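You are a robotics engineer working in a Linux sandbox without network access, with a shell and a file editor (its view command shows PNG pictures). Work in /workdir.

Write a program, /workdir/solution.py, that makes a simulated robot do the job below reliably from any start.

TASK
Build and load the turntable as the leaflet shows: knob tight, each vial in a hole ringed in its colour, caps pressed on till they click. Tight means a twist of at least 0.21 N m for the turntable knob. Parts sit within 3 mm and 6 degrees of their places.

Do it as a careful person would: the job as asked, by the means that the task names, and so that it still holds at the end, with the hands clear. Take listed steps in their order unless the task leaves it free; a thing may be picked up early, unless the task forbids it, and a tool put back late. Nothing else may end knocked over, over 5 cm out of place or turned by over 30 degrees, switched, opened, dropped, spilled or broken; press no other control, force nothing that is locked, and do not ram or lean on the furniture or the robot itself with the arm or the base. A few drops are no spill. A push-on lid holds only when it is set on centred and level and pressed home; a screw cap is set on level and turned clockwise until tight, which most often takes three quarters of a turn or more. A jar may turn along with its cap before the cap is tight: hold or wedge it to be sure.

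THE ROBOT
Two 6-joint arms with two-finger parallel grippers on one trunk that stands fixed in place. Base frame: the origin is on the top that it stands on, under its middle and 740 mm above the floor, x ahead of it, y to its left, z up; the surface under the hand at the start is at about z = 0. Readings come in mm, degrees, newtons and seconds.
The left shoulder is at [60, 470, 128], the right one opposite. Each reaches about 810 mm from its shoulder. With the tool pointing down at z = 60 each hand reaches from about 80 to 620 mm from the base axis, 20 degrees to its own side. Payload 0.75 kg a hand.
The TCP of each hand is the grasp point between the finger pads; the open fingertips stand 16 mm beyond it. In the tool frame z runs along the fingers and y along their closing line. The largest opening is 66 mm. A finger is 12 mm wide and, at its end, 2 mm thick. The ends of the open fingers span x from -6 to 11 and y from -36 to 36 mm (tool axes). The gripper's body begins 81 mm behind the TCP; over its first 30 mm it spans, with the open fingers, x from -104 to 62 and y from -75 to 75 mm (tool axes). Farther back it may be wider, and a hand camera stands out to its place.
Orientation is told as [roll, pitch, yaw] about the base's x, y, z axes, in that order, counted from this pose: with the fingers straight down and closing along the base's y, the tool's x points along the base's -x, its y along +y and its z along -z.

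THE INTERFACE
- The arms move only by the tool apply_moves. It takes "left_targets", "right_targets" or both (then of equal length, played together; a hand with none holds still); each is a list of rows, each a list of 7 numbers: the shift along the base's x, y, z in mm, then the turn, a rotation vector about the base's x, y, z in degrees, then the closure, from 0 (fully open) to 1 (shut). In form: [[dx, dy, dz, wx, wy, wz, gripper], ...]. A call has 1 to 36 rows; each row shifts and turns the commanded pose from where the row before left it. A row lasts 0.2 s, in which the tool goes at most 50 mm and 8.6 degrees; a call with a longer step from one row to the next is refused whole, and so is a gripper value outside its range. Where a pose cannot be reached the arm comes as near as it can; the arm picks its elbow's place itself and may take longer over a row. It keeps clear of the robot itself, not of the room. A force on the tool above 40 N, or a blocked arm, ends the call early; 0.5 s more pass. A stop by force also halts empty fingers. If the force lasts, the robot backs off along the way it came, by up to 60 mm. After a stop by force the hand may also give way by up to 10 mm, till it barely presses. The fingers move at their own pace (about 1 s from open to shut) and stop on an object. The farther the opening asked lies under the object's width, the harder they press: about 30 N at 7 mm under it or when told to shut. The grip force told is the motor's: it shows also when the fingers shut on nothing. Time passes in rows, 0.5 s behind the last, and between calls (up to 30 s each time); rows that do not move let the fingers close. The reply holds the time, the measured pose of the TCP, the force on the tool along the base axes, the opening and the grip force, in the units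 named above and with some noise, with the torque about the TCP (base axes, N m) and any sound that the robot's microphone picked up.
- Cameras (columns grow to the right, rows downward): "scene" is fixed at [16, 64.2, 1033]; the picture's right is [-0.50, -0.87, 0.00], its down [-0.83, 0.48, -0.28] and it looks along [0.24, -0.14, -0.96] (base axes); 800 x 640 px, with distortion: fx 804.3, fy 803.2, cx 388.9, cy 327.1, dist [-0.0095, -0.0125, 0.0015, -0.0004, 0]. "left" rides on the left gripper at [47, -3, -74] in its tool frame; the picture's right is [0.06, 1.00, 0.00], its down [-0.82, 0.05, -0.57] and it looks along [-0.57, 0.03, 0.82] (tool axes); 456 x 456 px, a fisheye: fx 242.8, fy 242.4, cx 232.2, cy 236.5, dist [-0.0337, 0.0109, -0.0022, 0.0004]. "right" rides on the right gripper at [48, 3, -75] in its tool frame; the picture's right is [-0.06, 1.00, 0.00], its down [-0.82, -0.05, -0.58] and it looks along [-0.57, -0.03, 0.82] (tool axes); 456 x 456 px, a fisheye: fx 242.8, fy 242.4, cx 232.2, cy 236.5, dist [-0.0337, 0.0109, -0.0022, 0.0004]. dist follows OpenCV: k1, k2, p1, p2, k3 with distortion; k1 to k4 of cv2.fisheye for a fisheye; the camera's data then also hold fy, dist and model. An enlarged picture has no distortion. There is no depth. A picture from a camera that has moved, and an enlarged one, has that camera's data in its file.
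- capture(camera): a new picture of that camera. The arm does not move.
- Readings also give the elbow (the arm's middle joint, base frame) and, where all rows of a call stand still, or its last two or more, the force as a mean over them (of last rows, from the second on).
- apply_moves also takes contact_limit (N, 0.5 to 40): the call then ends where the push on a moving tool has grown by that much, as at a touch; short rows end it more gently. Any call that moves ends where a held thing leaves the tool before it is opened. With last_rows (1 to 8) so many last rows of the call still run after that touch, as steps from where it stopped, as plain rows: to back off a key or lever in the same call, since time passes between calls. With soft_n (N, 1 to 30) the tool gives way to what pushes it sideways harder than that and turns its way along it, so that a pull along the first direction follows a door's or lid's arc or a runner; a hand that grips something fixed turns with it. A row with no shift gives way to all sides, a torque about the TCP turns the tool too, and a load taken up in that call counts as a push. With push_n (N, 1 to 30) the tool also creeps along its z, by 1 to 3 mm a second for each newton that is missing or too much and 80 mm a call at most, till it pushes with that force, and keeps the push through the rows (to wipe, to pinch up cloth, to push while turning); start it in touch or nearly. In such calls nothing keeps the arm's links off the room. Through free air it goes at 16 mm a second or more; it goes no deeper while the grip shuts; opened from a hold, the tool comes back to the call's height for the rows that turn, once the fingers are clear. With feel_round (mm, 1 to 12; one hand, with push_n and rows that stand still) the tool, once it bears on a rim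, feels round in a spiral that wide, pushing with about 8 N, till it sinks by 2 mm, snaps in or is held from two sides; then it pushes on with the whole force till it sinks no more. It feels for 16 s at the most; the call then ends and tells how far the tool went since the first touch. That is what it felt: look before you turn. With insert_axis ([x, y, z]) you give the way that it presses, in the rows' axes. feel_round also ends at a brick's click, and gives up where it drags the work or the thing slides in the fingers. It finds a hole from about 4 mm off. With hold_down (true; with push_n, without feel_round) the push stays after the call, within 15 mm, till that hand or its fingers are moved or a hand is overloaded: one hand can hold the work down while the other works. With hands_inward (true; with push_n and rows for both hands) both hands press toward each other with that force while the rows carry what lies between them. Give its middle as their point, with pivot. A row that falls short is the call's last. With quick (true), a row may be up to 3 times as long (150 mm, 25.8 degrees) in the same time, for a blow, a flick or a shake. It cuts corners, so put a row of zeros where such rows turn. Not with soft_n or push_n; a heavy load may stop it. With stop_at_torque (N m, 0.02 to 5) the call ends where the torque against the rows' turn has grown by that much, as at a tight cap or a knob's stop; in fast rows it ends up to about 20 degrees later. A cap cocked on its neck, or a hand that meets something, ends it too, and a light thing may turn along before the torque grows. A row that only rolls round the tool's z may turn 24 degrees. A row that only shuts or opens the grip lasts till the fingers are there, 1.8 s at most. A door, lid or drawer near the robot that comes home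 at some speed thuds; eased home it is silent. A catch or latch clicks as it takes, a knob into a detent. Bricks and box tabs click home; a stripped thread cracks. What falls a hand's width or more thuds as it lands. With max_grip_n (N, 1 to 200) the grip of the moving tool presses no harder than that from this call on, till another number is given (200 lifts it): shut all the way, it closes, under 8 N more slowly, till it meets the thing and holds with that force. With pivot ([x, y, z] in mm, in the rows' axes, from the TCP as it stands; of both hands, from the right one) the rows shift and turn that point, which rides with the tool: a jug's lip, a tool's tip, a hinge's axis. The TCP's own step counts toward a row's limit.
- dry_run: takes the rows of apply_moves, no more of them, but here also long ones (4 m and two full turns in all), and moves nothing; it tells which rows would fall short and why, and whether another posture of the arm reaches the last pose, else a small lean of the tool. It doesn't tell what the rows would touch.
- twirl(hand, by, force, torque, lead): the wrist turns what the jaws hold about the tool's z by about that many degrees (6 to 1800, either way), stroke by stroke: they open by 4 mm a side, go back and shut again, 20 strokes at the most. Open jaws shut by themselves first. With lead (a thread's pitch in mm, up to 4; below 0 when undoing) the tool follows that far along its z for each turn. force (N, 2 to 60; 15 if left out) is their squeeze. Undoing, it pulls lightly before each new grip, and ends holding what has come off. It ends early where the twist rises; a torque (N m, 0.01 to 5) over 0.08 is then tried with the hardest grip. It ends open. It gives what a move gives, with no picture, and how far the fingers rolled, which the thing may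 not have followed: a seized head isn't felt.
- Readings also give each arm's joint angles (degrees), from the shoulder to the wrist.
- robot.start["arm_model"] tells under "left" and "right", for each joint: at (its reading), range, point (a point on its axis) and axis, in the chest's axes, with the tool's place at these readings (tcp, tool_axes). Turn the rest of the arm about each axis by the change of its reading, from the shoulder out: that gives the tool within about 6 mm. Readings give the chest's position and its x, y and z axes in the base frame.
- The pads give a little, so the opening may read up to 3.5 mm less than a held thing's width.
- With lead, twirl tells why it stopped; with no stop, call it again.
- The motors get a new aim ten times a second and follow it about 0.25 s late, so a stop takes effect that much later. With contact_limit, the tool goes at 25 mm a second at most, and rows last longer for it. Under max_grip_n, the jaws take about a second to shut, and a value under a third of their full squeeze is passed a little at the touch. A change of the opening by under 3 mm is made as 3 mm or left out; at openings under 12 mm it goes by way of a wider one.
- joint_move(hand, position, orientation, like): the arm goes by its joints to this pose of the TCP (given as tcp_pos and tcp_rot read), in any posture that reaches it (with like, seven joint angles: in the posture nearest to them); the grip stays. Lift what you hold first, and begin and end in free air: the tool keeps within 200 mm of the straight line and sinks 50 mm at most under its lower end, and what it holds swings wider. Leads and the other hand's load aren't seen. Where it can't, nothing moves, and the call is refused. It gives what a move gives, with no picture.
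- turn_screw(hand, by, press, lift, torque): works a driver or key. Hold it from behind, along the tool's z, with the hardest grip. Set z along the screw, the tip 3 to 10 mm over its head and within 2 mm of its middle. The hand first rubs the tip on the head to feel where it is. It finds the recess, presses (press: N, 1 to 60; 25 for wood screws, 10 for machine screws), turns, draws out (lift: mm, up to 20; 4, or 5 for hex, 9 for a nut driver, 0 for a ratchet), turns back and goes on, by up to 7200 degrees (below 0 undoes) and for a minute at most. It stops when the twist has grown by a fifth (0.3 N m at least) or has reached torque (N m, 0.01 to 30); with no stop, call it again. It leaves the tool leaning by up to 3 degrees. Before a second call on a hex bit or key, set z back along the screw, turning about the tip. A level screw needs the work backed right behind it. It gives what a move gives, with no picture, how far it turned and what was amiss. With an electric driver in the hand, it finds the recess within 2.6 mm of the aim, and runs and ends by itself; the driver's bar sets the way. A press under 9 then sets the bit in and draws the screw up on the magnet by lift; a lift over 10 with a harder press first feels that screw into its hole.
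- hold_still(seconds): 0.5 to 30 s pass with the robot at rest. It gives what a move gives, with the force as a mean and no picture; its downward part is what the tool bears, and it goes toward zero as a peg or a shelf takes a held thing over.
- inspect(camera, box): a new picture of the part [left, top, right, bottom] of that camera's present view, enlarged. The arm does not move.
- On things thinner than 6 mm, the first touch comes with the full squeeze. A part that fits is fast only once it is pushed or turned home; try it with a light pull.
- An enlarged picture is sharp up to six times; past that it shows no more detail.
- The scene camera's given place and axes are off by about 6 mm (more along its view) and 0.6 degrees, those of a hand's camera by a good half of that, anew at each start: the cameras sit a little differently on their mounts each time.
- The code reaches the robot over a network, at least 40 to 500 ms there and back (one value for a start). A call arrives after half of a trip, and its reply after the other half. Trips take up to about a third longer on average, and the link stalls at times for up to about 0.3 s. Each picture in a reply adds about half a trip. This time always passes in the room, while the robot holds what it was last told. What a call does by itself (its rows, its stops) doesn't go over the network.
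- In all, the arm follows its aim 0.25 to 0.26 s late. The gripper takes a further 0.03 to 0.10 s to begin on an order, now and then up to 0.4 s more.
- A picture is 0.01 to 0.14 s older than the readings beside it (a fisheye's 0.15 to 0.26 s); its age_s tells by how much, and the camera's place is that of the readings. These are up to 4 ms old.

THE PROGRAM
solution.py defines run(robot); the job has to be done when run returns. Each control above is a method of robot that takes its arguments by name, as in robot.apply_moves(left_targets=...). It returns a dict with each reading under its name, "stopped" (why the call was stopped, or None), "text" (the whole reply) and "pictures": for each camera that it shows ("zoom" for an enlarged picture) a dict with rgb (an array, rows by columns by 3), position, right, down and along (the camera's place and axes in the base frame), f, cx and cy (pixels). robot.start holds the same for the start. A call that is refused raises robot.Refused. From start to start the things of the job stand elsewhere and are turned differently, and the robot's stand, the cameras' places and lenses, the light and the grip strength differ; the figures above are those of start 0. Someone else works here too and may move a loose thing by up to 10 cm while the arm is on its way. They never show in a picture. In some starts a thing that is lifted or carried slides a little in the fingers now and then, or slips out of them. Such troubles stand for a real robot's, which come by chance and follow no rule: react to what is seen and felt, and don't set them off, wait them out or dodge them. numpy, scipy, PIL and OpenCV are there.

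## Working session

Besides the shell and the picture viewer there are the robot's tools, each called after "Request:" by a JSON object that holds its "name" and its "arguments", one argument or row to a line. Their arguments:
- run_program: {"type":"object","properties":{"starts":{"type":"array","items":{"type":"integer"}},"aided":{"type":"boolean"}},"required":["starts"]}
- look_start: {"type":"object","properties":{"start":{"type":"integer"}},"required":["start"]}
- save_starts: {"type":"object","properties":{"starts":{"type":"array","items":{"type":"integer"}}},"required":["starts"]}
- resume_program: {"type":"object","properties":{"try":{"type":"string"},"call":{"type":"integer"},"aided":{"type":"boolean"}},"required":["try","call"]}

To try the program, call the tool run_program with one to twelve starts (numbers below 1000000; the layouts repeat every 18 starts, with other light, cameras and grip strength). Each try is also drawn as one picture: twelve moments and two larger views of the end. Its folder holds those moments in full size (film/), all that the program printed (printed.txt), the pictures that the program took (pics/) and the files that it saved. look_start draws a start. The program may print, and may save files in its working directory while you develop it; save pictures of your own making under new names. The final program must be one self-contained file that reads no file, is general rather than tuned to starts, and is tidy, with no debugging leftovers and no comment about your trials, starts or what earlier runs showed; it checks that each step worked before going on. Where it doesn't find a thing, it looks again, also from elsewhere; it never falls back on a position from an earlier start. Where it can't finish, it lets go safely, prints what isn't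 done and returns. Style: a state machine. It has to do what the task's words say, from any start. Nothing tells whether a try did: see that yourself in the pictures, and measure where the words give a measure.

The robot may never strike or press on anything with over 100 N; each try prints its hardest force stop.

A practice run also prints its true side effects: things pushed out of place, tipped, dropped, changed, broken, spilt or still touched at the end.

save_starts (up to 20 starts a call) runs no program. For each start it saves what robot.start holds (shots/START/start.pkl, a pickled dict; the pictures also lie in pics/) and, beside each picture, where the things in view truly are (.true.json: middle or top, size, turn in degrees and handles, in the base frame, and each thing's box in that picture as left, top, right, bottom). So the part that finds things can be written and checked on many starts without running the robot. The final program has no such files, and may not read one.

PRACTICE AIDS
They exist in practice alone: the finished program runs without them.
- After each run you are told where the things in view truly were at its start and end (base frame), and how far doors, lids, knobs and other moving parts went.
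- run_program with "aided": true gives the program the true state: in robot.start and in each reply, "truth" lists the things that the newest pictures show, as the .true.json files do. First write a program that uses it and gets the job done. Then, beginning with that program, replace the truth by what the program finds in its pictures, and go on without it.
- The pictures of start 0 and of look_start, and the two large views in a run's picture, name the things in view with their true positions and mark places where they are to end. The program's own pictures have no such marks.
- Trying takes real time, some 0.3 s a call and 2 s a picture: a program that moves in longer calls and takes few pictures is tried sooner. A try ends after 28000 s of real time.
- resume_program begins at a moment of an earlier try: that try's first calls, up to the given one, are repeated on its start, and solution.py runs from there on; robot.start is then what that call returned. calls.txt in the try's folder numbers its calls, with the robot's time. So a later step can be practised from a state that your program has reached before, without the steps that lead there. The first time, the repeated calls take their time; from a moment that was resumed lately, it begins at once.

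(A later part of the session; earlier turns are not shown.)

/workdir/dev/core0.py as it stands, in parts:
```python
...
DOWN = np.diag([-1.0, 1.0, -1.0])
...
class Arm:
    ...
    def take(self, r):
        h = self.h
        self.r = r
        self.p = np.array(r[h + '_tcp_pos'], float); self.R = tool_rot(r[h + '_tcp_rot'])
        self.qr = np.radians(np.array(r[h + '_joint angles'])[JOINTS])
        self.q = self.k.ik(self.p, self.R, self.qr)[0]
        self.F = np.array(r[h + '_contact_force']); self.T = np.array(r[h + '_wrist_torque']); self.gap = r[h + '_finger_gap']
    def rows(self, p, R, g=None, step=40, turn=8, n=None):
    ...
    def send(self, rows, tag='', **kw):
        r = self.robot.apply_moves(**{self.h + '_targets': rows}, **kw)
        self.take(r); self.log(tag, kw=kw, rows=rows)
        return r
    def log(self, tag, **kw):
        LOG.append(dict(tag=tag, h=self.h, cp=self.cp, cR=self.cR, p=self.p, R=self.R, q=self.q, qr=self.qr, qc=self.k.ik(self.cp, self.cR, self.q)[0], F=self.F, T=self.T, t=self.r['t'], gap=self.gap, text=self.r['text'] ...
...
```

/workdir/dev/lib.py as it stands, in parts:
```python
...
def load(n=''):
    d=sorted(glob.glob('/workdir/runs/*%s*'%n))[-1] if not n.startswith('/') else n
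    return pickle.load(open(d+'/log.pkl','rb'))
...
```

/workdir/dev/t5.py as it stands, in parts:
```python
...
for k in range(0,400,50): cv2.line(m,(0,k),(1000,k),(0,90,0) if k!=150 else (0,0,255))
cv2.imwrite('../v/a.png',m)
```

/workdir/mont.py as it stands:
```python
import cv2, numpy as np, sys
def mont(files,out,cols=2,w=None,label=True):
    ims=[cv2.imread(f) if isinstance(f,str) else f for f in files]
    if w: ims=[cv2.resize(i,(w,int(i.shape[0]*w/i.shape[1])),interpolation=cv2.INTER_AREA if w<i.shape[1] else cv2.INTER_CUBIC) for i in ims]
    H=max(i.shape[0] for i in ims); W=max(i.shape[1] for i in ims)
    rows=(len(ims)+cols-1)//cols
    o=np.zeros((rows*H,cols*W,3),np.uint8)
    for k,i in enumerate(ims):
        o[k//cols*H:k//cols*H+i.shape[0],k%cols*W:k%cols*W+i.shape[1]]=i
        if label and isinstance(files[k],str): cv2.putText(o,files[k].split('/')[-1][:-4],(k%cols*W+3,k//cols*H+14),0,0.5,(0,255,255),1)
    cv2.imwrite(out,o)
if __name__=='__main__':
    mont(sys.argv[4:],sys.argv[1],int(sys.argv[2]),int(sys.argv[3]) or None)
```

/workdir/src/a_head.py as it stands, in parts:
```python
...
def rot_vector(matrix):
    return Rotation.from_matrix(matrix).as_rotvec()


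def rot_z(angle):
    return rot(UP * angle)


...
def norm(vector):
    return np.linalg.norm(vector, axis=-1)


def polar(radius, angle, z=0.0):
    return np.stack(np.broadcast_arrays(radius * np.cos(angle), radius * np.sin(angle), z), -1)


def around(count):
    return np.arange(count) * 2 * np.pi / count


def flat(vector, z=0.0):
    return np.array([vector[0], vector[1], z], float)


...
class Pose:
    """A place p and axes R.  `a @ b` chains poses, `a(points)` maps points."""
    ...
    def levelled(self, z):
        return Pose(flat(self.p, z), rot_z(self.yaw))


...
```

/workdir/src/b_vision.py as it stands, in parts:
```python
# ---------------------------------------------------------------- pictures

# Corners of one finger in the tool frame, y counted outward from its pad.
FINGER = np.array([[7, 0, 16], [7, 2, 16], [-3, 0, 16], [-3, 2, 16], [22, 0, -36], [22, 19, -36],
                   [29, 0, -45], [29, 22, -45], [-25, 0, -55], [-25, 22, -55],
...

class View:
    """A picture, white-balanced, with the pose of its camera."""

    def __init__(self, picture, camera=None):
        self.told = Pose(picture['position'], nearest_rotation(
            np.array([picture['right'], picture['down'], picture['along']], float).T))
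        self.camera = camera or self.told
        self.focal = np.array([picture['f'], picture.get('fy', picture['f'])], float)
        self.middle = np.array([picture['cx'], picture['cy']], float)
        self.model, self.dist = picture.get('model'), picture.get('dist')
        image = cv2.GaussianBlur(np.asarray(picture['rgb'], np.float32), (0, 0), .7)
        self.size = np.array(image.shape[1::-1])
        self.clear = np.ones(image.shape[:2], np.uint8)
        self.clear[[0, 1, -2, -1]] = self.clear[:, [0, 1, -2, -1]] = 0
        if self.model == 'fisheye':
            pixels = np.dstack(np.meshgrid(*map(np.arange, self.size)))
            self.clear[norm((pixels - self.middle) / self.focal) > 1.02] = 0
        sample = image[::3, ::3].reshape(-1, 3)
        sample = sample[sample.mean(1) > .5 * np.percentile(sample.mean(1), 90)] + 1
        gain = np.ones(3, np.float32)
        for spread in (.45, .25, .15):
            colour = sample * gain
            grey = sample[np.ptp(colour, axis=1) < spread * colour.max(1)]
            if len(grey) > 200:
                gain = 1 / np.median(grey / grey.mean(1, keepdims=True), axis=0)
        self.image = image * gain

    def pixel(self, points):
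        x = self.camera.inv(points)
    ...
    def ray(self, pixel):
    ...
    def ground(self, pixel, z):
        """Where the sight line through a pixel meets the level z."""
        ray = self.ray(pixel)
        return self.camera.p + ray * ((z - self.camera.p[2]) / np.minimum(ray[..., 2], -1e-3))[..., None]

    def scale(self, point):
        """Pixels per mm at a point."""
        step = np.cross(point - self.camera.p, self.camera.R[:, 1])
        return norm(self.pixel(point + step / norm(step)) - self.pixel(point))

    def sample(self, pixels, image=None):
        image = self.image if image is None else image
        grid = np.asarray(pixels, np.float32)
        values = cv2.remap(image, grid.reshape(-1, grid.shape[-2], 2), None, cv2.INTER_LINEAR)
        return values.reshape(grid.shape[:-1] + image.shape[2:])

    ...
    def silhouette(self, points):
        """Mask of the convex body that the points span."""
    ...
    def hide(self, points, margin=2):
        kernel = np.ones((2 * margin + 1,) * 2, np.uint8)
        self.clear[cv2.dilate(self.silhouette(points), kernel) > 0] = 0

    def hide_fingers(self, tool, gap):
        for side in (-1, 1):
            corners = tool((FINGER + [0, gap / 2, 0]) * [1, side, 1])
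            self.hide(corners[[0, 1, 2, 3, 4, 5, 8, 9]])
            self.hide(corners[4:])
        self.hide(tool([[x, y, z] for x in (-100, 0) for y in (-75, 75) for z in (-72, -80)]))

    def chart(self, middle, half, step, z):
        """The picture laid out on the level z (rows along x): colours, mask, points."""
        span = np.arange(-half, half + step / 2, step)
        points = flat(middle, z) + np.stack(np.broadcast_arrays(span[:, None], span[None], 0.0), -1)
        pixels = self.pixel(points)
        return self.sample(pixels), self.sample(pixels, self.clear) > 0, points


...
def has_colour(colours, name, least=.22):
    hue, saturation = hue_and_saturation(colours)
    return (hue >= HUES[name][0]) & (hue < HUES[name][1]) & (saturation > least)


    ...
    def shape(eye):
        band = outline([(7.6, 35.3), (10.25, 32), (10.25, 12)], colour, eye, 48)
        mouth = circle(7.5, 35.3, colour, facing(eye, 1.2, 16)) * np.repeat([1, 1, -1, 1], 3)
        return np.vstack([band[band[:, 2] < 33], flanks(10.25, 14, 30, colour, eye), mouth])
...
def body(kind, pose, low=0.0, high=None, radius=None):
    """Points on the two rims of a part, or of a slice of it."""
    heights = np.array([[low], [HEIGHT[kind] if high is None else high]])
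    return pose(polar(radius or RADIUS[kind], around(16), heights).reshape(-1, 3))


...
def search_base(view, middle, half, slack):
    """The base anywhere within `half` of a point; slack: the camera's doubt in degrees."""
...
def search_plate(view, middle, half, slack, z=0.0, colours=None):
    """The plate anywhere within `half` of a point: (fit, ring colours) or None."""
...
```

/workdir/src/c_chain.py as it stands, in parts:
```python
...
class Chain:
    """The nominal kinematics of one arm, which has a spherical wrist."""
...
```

View /workdir/v/a.png

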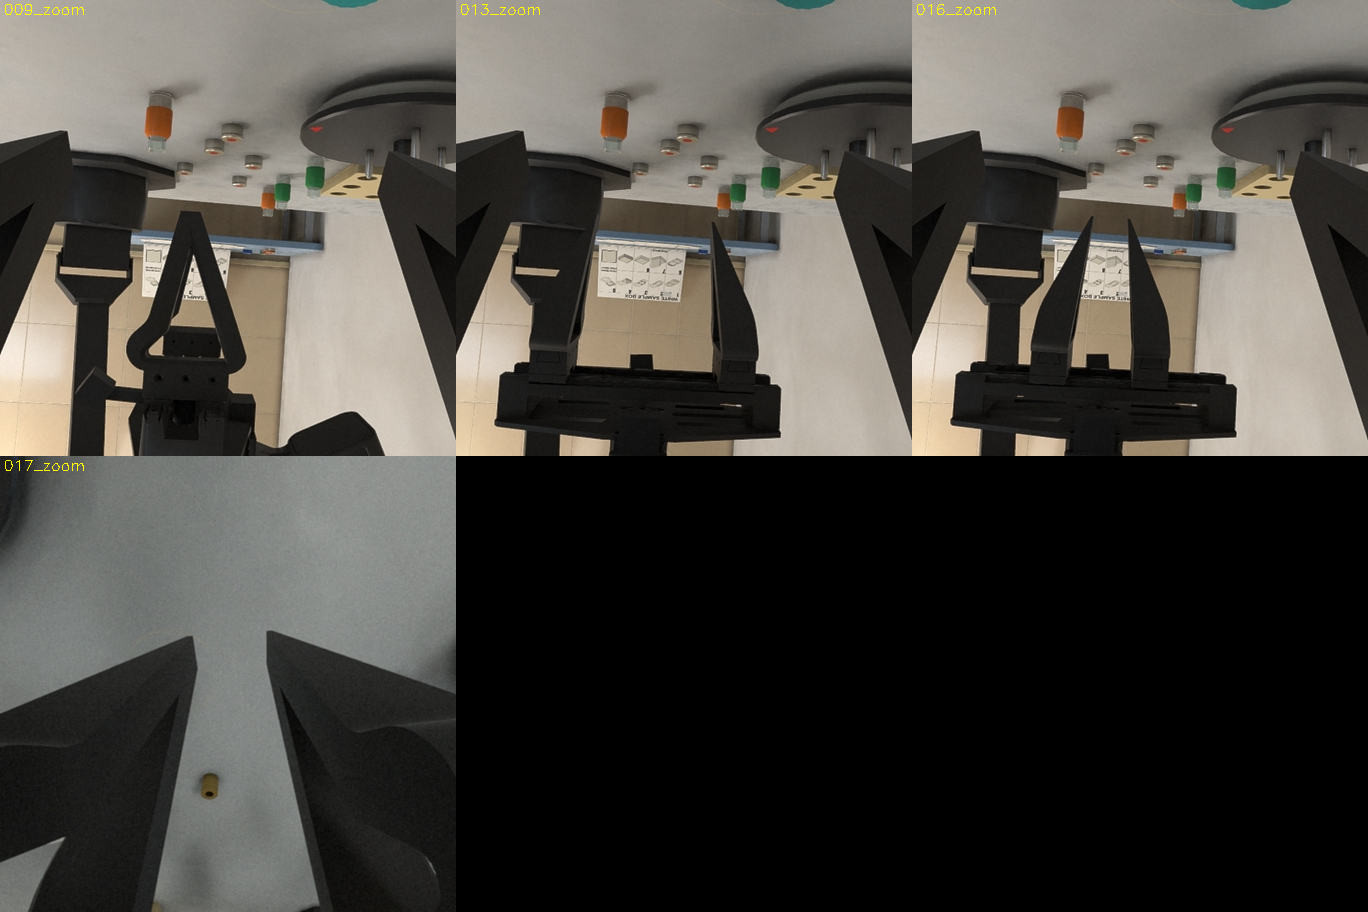

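```bash
cd /workdir
python3 - <<'EOF'
s=open('src/b_vision.py').read()
old=s[s.index('FINGER = np.array'):s.index('class View')]
new='''FINGER = np.array([[7.9, 0, 16], [7.9, 1.5, 16], [-2.4, 0, 16], [-2.4, 1.5, 16], [21, 0, -36], [21, 19, -36],
                   [-13, 0, -55], [-13, 22, -55], [29, 0, -45], [29, 22, -45], [29, 0, -66], [29, 24, -66]])


'''
s=s.replace(old,new).replace("self.hide(corners[[0, 1, 2, 3, 4, 5, 8, 9]])","self.hide(corners[:8])").replace("(0, 0), .7)","(0, 0), .7)")
open('src/b_vision.py','w').write(s)
EOF
cat > src/d_arm.py <<'EOF'
# ---------------------------------------------------------------- moving and looking

# How far each joint's aim lies beyond its reading once it has moved backward or forward.
LAG = np.radians([[-.08, -1.05, -.78, -.15, -.17, -.15], [.08, -.35, -.08, .2, .17, .17]])
STRAIGHT_ARM = 596.0                    # longest distance asked for from shoulder to wrist


class Arm:
    """One arm.  Poses are true ones: the joint readings corrected by the calibration."""

    def __init__(self, robot, side):
        self.robot, self.side = robot, side
        self.chain = Chain(robot.start, side)
        self.offsets = np.zeros(6)
        self.lag = LAG.mean(0)
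        self.closure = 0.0
        self.read(robot.start)
        self.told_mount = self.mount = self.tool.inv @ View(robot.start['pictures'][side]).told

    def read(self, reply):
        def value(name):
            return np.array(reply[f'{self.side}_{name}'], float)
        axes = Rotation.from_euler('xyz', value('tcp_rot'), degrees=True).as_matrix() @ DOWN
        self.reading = Pose(value('tcp_pos'), axes)
        self.q = self.chain.joints(self.reading)
        self.force, self.torque = value('contact_force'), value('wrist_torque')
        self.gap, self.squeeze = float(value('finger_gap')), float(value('grasp_force'))
        self.stopped, self.text = reply['stopped'], reply['text']

    @property
    def tool(self):
        return self.pose(self.q)

    def pose(self, q):
        return self.chain.pose(q + self.offsets)

    def joints(self, tool):
        return self.chain.joints(tool) - self.offsets

    def reaches(self, tool, margin=3 * DEG):
        wrist = (tool @ self.chain.home.inv)(self.chain.points[4])
        if norm(wrist - self.chain.shoulder) > STRAIGHT_ARM:
            return False
        q = self.joints(tool)
        return bool((q > self.chain.low + margin).all() and (q < self.chain.high - margin).all() and q[4] > 12 * DEG)

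    def heading(self, point):
        """The direction from the shoulder to a point."""
        return np.arctan2(*(point - self.chain.shoulder)[1::-1])

    def view(self, picture):
        camera = self.tool @ self.mount
        view = View(picture)
        view.camera = Pose(camera.p, camera.R @ (self.reading @ self.told_mount).R.T @ view.told.R)
        view.hide_fingers(self.tool, self.gap)
        return view

    def look(self):
        return self.view(self.robot.capture(camera=self.side)['pictures'][self.side])

    def zoom(self, wide, point, size):
        """An enlarged view of `size` mm round a point; `wide` is a full view from this pose."""
        half = np.clip(size / 2 * wide.scale(point), 38, 150)
        middle = np.clip(wide.pixel(point), half, wide.size - half)
        box = [int(v) for v in np.r_[middle - half, middle + half]]
        view = self.view(self.robot.inspect(camera=self.side, box=box)['pictures']['zoom'])
        view.balance(wide.gain)
        return view

    def rows(self, path, stride):
        """Rows that lead through the joint angles of a path, allowing for the joints' friction."""
        q, lag, rows = self.q, self.lag, []
        for target in path:
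            start = q + lag
            lag = np.where(np.abs(target - q) < .02 * DEG, lag, np.where(target > q, LAG[1], LAG[0]))
            q, count = target, 1
            while True:
                poses = [self.chain.pose(a) for a in np.linspace(start, q + lag, count + 1)]
                steps = np.array([np.r_[b.p - a.p, rot_vector(b.R @ a.R.T) / DEG] for a, b in zip(poses, poses[1:])])
                excess = max(norm(steps[:, :3]).max() / stride, norm(steps[:, 3:]).max() / 8.4)
                if excess <= 1 and norm(np.degrees(q + lag - start)) < 30 * count:
                    break
                count = max(count + 1, int(count * excess))
            rows += [[*map(float, step), self.closure] for step in steps]
        return rows, q + lag

    def play(self, rows, **options):
        for first in range(0, len(rows), 36):
            self.read(self.robot.apply_moves(**{self.side + '_targets': rows[first:first + 36]}, **options))
            if self.stopped:
                break

    def rest(self, count):
        return [[0.0] * 6 + [self.closure]] * count

    def follow(self, path, stride=45.0, rest=3, **options):
        """Move through a list of joint angles.  False if the move was stopped."""
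        rows, aim = self.rows(path, stride)
        self.play(rows + self.rest(rest), **options)
        self.lag = np.clip(0 if self.stopped else aim - self.q, *LAG)
        return not self.stopped

    def line(self, target, start=None):
        """The joint angles along a straight line to a tool pose."""
        start = start or self.tool
        turn = rot_vector(target.R @ start.R.T)
        shares = np.linspace(0, 1, 2 + int(norm(target.p - start.p) / 20))[1:]
        return [self.joints(Pose(start.p + s * (target.p - start.p), rot(s * turn) @ start.R)) for s in shares]

    def grip(self, gap, **options):
        self.closure = float(np.clip(1 - gap / FULL_GAP, 0, 1))
        self.play(self.rest(1), **options)


# ---------------------------------------------------------------- calibration

@dataclass
class Sighting:
    arm: Arm
    q: np.ndarray
    disc: str
    seen: Pose              # the disc in the camera's frame
    weight: np.ndarray      # turns the error of its pose into units of the expected error


class Calibration:
    """Finds the arms' joint offsets and camera mounts from views of the two level discs."""

    DOUBT = np.r_[np.radians([.5, .5, .5, 2.5, 2.5, 2.5]), 3.5, 3.5, 3.5, np.radians([.3, .3, .3])]
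    NOISE = np.r_[.3, .3, .4, np.radians([.15, .15, .15])]

    def __init__(self, arms):
        self.arms, self.sightings, self.discs = arms, [], {}
        self.values = np.zeros((len(arms), 12))

    def add(self, arm, view, disc, fit):
        covariance = 4 * np.linalg.inv(fit.firmness + 1e-6 * np.eye(6)) + np.diag(self.NOISE ** 2)
        weight = np.linalg.inv(np.linalg.cholesky(covariance))
        self.sightings.append(Sighting(arm, arm.q, disc, view.camera.inv @ fit.pose, weight))

    def count(self, arm):
        return sum(s.arm is arm for s in self.sightings)

    def mount(self, arm, values):
        return Pose(arm.told_mount.p + values[6:9], rot(values[9:]) @ arm.told_mount.R)

    def solve(self, moves):
        """Fit, given the sightings before which their disc was moved: cost, values, disc poses."""
        values, places, keys = self.values.copy(), {}, []
        for index, sighting in enumerate(self.sightings):
            keys.append((sighting.disc, sum(m <= index for m in moves if self.sightings[m].disc == sighting.disc)))
        order = sorted(set(keys))
        for _ in range(4):
            jacobian = [np.eye(values.size, values.size + 3 * len(order)) / np.tile(self.DOUBT, len(values))[:, None]]
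            errors = [(values / self.DOUBT).ravel()]
            for sighting, key in zip(self.sightings, keys):
                arm, which = sighting.arm, self.arms.index(sighting.arm)
                q = sighting.q + values[which, :6]
                tool = arm.chain.pose(q)
                camera = tool @ self.mount(arm, values[which])
                disc = camera @ sighting.seen
                place = places.setdefault(key, disc.levelled(0))
                block = np.zeros((6, jacobian[0].shape[1]))
                block[:, 12 * which:12 * which + 12] = np.hstack([
                    arm.chain.jacobian(q, disc.p), np.vstack([tool.R, 0 * EYE]),
                    np.vstack([np.cross(tool.R.T, disc.p - camera.p).T, tool.R])])
                block[[0, 1, 5], values.size + 3 * order.index(key) + np.arange(3)] = -1
                jacobian.append(sighting.weight @ block)
                errors.append(sighting.weight @ np.r_[disc.p - place.p, rot_vector(disc.R @ place.R.T)])
            jacobian, errors = np.vstack(jacobian), np.concatenate(errors)
            step = np.linalg.lstsq(jacobian, -errors, rcond=None)[0]
            values += step[:values.size].reshape(values.shape)
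            for key, (x, y, turn) in zip(order, step[values.size:].reshape(-1, 3)):
                places[key] = Pose(places[key].p + [x, y, 0], rot_z(turn) @ places[key].R)
        return errors @ errors, values, {key[0]: places[key] for key in order}

    def update(self):
        """Apply the best fit; where it is poor, allow that a disc was moved between two views."""
        moves, best = [], self.solve([])
        while best[0] > 25 + 7 * len(self.sightings) and len(moves) < min(4, len(self.sightings) - 1):
            trials = {m: self.solve(moves + [m]) for m in range(1, len(self.sightings)) if m not in moves}
            moves.append(min(trials, key=lambda m: trials[m][0]))
            best = trials[moves[-1]]
        self.cost, self.values, self.discs = best
        for arm, values in zip(self.arms, self.values):
            arm.offsets, arm.mount = values[:6], self.mount(arm, values)
EOF
python3 - <<'EOF'
s=open('/workdir/src/b_vision.py').read()
s=s.replace('''        self.image = image * gain

''','''        self.gain, self.image = gain, image * gain

    def balance(self, gain):
        self.gain, self.image = gain, self.image * (gain / self.gain)

''')
s=s.replace('''    def __init__(self, picture, camera=None):
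        self.told = Pose(''','''    def __init__(self, picture):
        self.camera = self.told = Pose(''').replace("        self.camera = camera or self.told\n","")
open('/workdir/src/b_vision.py','w').write(s)
EOF
cd dev && cat > t6.py <<'EOF'
from lib import *
class Fake:
    def __init__(s,st): s.start=st
for d in sorted(glob.glob('/workdir/runs/008*')):
    st,L=load(d); T={t['name']:t for t in st['truth']}
    A={h:Arm(Fake(st),h) for h in ('left','right')}; C=Calibration(list(A.values())); t0=time.time(); o=''
    for l in L:
        if l['tag']!='pic' or l['name']!='sweep': continue
        a=A[l['h']]; a.reading=Pose(l['p'],l['R']); a.q=a.chain.joints(a.reading); v=a.view(l['pic'])
        b=search_base(v,[300,0],250,5); p=search_plate(v,[300,150],250,5)
        for k,f in (('base',b),('plate',p and p[0])):
            if f and f.count>115: C.add(a,v,k,f); C.update(); o+=' %s%s:%d'%(l['h'][0],k[0],C.cost)
    print(d[-7:],o,C.discs['base'].p[:2]-T['turntable base']['centre'][:2],C.discs['plate'].p[:2]-T['hole plate']['centre'][:2],round(time.time()-t0,1))
EOF
python3 t6.py
```

```text
_start0  rb:1 rb:2 rb:6 rb:14 lp:19 lp:22 lp:24 lp:25 lb:40 lp:49 lp:54 lb:104 [-5.87  7.80] [ 2.92 -6.93] 5.0
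start10  rb:2 rp:3 rb:9 rb:14 rb:17 lp:21 lp:25 lp:27 lp:28 lp:31 [ 7.93  1.03] [ 7.66  0.62] 4.6
start13  rb:1 rb:4 rb:7 rb:9 rb:12 lp:12 lp:14 lp:15 [-11.62   9.89] [-0.73 -1.63] 4.2
start17  rb:0 rp:0 rb:8 rb:13 rb:16 rb:18 rb:23 rb:30 lp:31 lp:33 lp:33 lp:37 [-2.35 -0.27] [-2.59  0.81] 4.4
_start2  rb:0 rb:2 rb:3 rb:5 rb:7 lp:9 lp:10 lp:12 lp:13 lb:16 lp:17 [ 4.02 -1.91] [ 5.84 -1.92] 4.1
_start6  rp:1 rb:2 rb:6 rb:10 lp:14 lp:15 lp:18 lp:21 lp:25 [-4.43  1.65] [-9.46  2.44] 4.2
```

```bash
cd /workdir/dev && python3 - <<'EOF'
s=open('../src/d_arm.py').read()
s=s.replace('''        covariance = 4 * np.linalg.inv(fit.firmness + 1e-6 * np.eye(6)) + np.diag(self.NOISE ** 2)
''','''        depth = np.r_[fit.pose.p - view.camera.p, 0, 0, 0] * (.006 if disc == 'base' else .002)
        covariance = 4 * np.linalg.inv(fit.firmness + 1e-6 * np.eye(6)) + np.diag(self.NOISE ** 2) + np.outer(depth, depth)
''').replace("best[0] > 25 + 7 * len","best[0] > 50 + 8 * len")
open('../src/d_arm.py','w').write(s)
EOF
python3 t6.py
cat > t7.py <<'EOF'
from lib import *
ims=[]
for s in range(18):
    st=pickle.load(open('/workdir/shots/%d/start.pkl'%s,'rb'))
    v=View(st['pictures']['scene'])
    c,m,P=v.chart([350,0],500,4.0,0); im=np.clip(c[::-1,::-1,::-1]*m[::-1,::-1,None],0,255).astype(np.uint8)[20:-25]
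    b=search_base(v,[300,0],250,1); p=search_plate(v,[300,150],250,1)
    im=im.copy(); cv2.putText(im,'%d %s%s'%(s,'B' if b else '','P' if p else ''),(3,14),0,.5,(0,255,255)); ims.append(im)
mont(ims,'../v/a.png',6)
EOF
python3 t7.py
```

```text
_start0  rb:1 rb:2 rb:6 rb:13 lp:18 lp:21 lp:23 lp:24 lb:34 lp:39 lp:42 [ 8.71 -3.01] [ 8.60 -2.97] 4.3
start10  rb:2 rp:3 rb:8 rb:11 rp:12 rb:15 lp:20 lp:24 lp:25 lp:26 lp:29 [ 8.84  1.77] [ 7.99  0.93] 4.1
start13  rb:1 rb:3 rb:7 rb:8 rb:11 lp:11 lp:13 lp:14 [-11.77   9.68] [-0.67 -1.47] 3.8
start17  rb:0 rp:0 rb:6 rb:11 rb:14 rb:15 rb:19 rb:22 lp:23 lp:25 lp:26 lp:30 [-2.52 -0.61] [-2.71  0.44] 4.0
_start2  rb:0 rb:2 rb:3 rb:4 rb:6 lp:7 lp:9 lp:10 lp:11 lb:14 lp:14 [ 3.93 -2.01] [ 5.90 -2.34] 3.8
_start6  rp:1 rb:2 rb:6 rb:8 lp:12 lp:13 lp:16 lp:19 lp:23 [-4.80  1.61] [-9.49  2.44] 4.0
```

View /workdir/v/a.png

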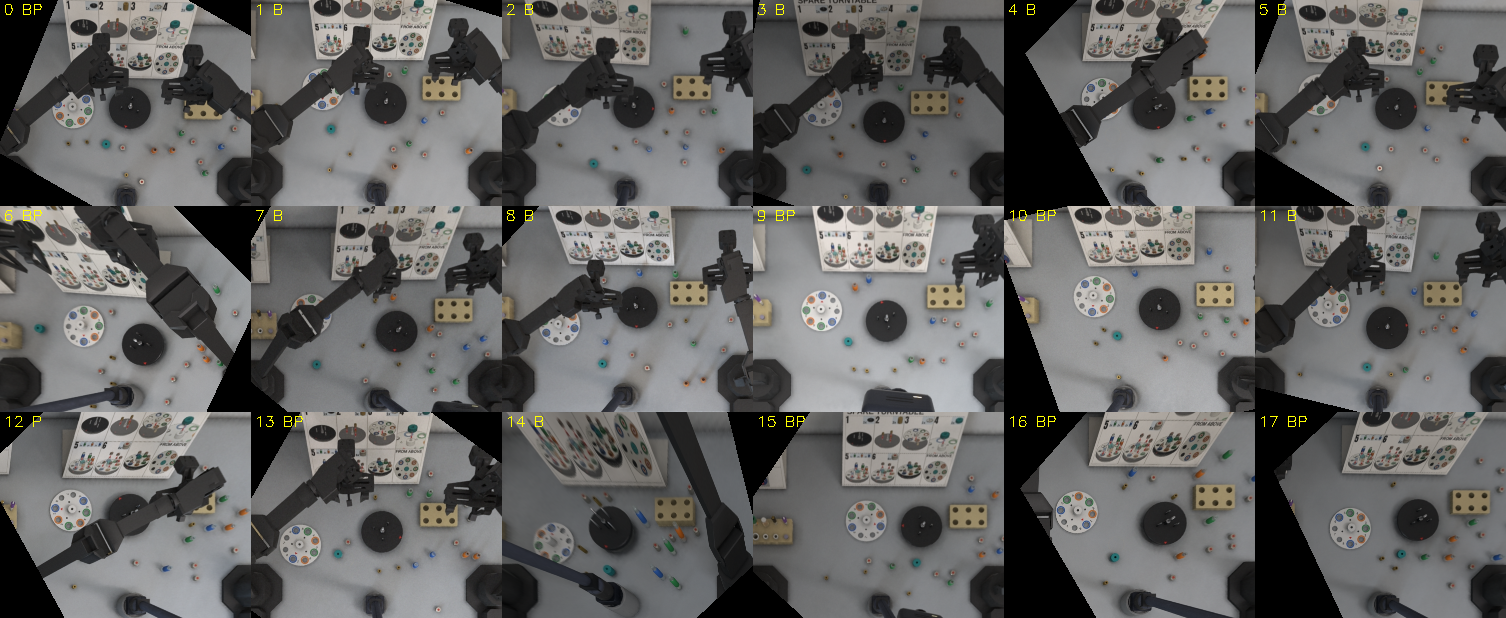

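```bash
cd /workdir && cat >> src/b_vision.py <<'EOF'
# ---------------------------------------------------------------- finding everything else

def search_leaflet(view, base):
    """The middle of the leaflet's lower edge, x pointing behind it: the nearest long straight edge."""
    depth, width = np.arange(96, 350, 2.0), np.arange(-480, 481, 5.0)
    grid = np.stack(np.broadcast_arrays(depth[:, None], width[None], 0.0), -1)
    found = []
    for angle in np.radians(np.arange(-20, 20.1, .5)):
        frame = Pose(flat(base), rot_z(angle))
        pixels = view.pixel(frame(grid))
        grey, clear = np.log(view.sample(pixels).mean(2) + 10), view.sample(pixels, view.clear)
        step = cv2.blur((grey[2:] - grey[:-2]) * clear[2:] * clear[:-2], (3, 1))
        support = np.maximum(*(cv2.blur(np.float32(sign * step > .035), (84, 1), borderType=cv2.BORDER_CONSTANT)
                               for sign in (1, -1)))
        found.append((np.sort(support.max(1))[-4:].sum(), frame, support))
    _, frame, support = max(found, key=lambda entry: entry[0])
    rows = np.flatnonzero(support.max(1) > .6)
    if not len(rows):
        return None
    row = rows[0] + support[rows[0]:rows[0] + 3].max(1).argmax()
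    return frame @ Pose([depth[row + 1], width[support[row] > support[row].max() - .02].mean(), 0])


# The coloured piece of each small part: colour, from z, to z, radius.
MARKS = dict(spacer=('spacer', 0, 16, 7), knob=('knob', 3, 16, 15.5), cap=('red', 12.7, 12.7, 4.4),
             **{colour: (colour, 12, 33.5, 10.25) for colour in VIALS})


def blobs(view, colour):
    """The convex masks of the patches of one colour, with their middles."""
    mask = np.uint8(has_colour(view.image, colour, .26)) & view.clear
    for contour in cv2.findContours(mask, cv2.RETR_EXTERNAL, cv2.CHAIN_APPROX_SIMPLE)[0]:
        hull = cv2.convexHull(contour)
        moments = cv2.moments(hull)
        if moments['m00'] >= 8:
            middle = np.array([moments['m10'], moments['m01']]) / moments['m00']
            yield cv2.fillConvexPoly(np.zeros_like(mask), hull, 1), middle


def search_parts(view, kind, z=0.0):
    """Upright parts of one kind that stand at the level z: (pose, likeness)."""
    colour, low, high, radius = MARKS[kind]
    for patch, middle in blobs(view, colour):
        pose = Pose(flat(view.ground(middle, z + (low + high) / 2), z))
        if view.scale(pose.p) < .6 or view.ray(middle)[2] > -.35:
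            continue
        model = view.silhouette(body(kind, pose, low, high, radius))
        likeness = (patch & model).sum() / max((patch | model).sum(), 1)
        if likeness > .55 and (model & view.clear).sum() > .97 * model.sum():
            yield pose, likeness


def search_wood(view):
    """Points on the vial rack, or on anything else that is large and wooden."""
    colours, mask, points = view.chart(view.camera.p, 240, 4.0, 18.0)
    wood = cv2.morphologyEx(np.uint8(has_colour(colours, 'spacer') & mask), cv2.MORPH_CLOSE, np.ones((3, 3)))
    contours = [cv2.convexHull(c) for c in cv2.findContours(wood, cv2.RETR_EXTERNAL, cv2.CHAIN_APPROX_SIMPLE)[0]
                if cv2.contourArea(c) > 130]
    wood = cv2.erode(cv2.drawContours(np.zeros_like(wood), contours, -1, 1, -1), np.ones((3, 3)))
    return points[wood > 0]


EOF
cat > src/e_world.py <<'EOF'
# ---------------------------------------------------------------- what is where

NEEDED = dict(spacer=3, knob=1, cap=6, **dict.fromkeys(VIALS, 2))
LEAFLET_SLOPE, LEAFLET_HALF, LEAFLET_TOP = 68 * DEG, 235.0, 300.0

# Balls that cover the hand, in the tool frame: x, y, z, radius (a finger's y counts from its pad).
FINGER_BALLS = np.array([[-1, 1, 15, 1.2], [7, 1, 15, 1.2], [-3, 2, 7, 2], [8, 2, 7, 2], [-5, 3.5, -3, 3.5],
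                         [9, 3.5, -3, 3.5], [-9, 6, -18, 6], [11, 6, -18, 6], [-13, 10, -38, 10],
                         [17, 10, -38, 10], [-15, 11, -58, 12], [18, 11, -58, 12]], float)
BODY_BALLS = np.array([[x, y, -95, 17] for x in (-16, 16) for y in (-62, -30, 0, 30, 62)]
                      + [[50, 0, -82, 16], [-55, 0, -122, 26], [-82, 0, -118, 30], [0, 0, -140, 42],
                         [0, 0, -200, 42]], float)


@dataclass(eq=False)
class Part:
    kind: str
    pose: Pose
    likeness: float = 1.0
    failures: int = 0


@dataclass(eq=False)
class Slot:
    """A place on the turntable: what belongs there, and where, in the turntable's frame."""
    kind: str
    place: np.ndarray
    name: str
    filled: bool = False
    failures: int = 0


def part_balls(kind):
    """Balls that cover a part, in its own frame."""
    if kind == 'plate':
        return np.c_[np.vstack([polar(DISC_R - 4, around(24), 4), polar(45, around(12), 4)]), np.full(36, 4)]
    return np.c_[polar(RADIUS[kind] - 4, around(6), 4), np.full(6, 4)]


def hand_balls(gap):
    fingers = [(FINGER_BALLS + [0, gap / 2, 0, 0]) * [1, side, 1, 1] for side in (-1, 1)]
    return np.vstack(fingers + [BODY_BALLS])


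class World:
    """Where things were last seen, and how far a hand is from them."""

    def __init__(self, shoulders):
        self.base = self.leaflet = self.colours = None
        self.parts, self.slots, self.wood = [], [], set()
        self.fixed = [[0, 0, 50, 75], [0, 0, 32, 140], [0, 0, 22, 1000]]
        for x, y, _ in shoulders:
            self.fixed += [[x, y, 105, 14], [x, y, 66, 160]]

    def of_kind(self, kind):
        return [part for part in self.parts if part.kind == kind]

    def seat(self, slot):
        return self.base @ Pose(slot.place)

    def has(self, kind):
        return any(slot.filled and slot.kind == kind for slot in self.slots)

    def behind_leaflet(self, point):
        if self.leaflet is None:
            return False
        depth, across, _ = self.leaflet.inv(point)
        return depth > 0 and abs(across) < LEAFLET_HALF + .5 * depth

    def on_disc(self, point):
        discs = [self.base] + [part.pose for part in self.of_kind('plate')]
        return any(norm((point - disc.p)[:2]) < DISC_R + 3 for disc in discs)

    def note(self, kind, pose, likeness):
        """Enter a part that was seen, or bring its entry up to date."""
        if self.behind_leaflet(pose.p) or self.on_disc(pose.p):
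            return
        for part in self.of_kind(kind):
            if norm(part.pose.p - pose.p) < 2 * RADIUS[kind] + 4:
                if likeness > part.likeness - .15:
                    part.pose, part.likeness = pose, max(likeness, part.likeness)
                return
        self.parts.append(Part(kind, pose, likeness))

    def posts(self, without=()):
        """Everything but the leaflet as upright cylinders: x, y, radius, top."""
        posts = self.fixed + [[x, y, 9, 24] for x, y in self.wood]
        for part in self.parts:
            if part not in without:
                posts.append([*part.pose.p[:2], RADIUS[part.kind], HEIGHT[part.kind]])
                if part.kind == 'plate':
                    posts.append([*part.pose.p[:2], DISC_R, PLATE_THICK])
        if self.base is not None:
            x, y, _ = self.base.p
            posts += [[x, y, DISC_R, PLATE_SEAT + PLATE_THICK if self.has('plate') else BASE_TOP], [x, y, 8, 40]]
            if not any(getattr(thing, 'kind', None) in ('plate', 'knob') for thing in without):
                posts.append([x, y, 4, SPINDLE_TOP])
            for slot in self.slots:
                x, y, z = self.seat(slot).p
                if slot not in without and slot.filled:
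                    posts.append([x, y, RADIUS[slot.kind], z + HEIGHT[slot.kind]])
                elif slot not in without and slot.kind == 'spacer':
                    posts.append([x, y, 3, PIN_TOP])
        return np.array(posts, float)

    def clearance(self, tools, balls, posts):
        """For each tool pose, the smallest gap between the balls and anything but the table."""
        points = np.array([tool(balls[:, :3]) for tool in tools])
        middle = points.reshape(-1, 3).mean(0)
        posts = posts[norm(posts[:, :2] - middle[:2]) - posts[:, 2] < norm(points - middle).max() + 80]
        side = norm(points[..., None, :2] - posts[:, :2]) - posts[:, 2]
        above = points[..., None, 2] - posts[:, 3]
        gaps = np.where((side > 0) & (above > 0), np.hypot(side, above), np.maximum(side, above))
        gaps = gaps.min(2, initial=80)
        if self.leaflet is not None:
            depth, across, z = np.moveaxis(self.leaflet.inv(points), -1, 0)
            gaps = np.minimum(gaps, np.max([z * np.cos(LEAFLET_SLOPE) - depth * np.sin(LEAFLET_SLOPE) - 3,
                                            np.abs(across) - LEAFLET_HALF, z - LEAFLET_TOP], axis=0))
        return (gaps - balls[:, 3]).min(1)


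EOF
cd dev && cat > t7.py <<'EOF'
from lib import *
ims=[]
def show(v,b,name):
    c,m,P=v.chart([350,0],500,4.0,0); im=np.clip(c[...,::-1]*m[...,None],0,255).astype(np.uint8).copy()
    f=search_leaflet(v,b)
    if f:
        e=(f([[0,-210,0],[0,210,0]])[:,:2]-P[0,0,:2])/4; cv2.line(im,tuple(np.int32(e[0,::-1])),tuple(np.int32(e[1,::-1])),(0,0,255),1)
    im=im[::-1,::-1][30:-90].copy(); cv2.putText(im,name,(3,14),0,.5,(0,255,255)); ims.append(im)
for s in range(18):
    st=pickle.load(open('/workdir/shots/%d/start.pkl'%s,'rb'))
    v=View(st['pictures']['scene']); b=search_base(v,[300,0],250,1)
    show(v,b.pose.p if b else np.array([350,0,0]),str(s))
for d in sorted(glob.glob('/workdir/runs/008*')):
    st,L=load(d); v=View(L[-1]['pic']); show(v,search_base(v,[300,0],250,1).pose.p,d[-7:])
mont(ims,'../v/a.png',6)
EOF
time python3 t7.py
```

```text
real	0m6.441s
user	0m6.301s
sys	0m0.206s
```

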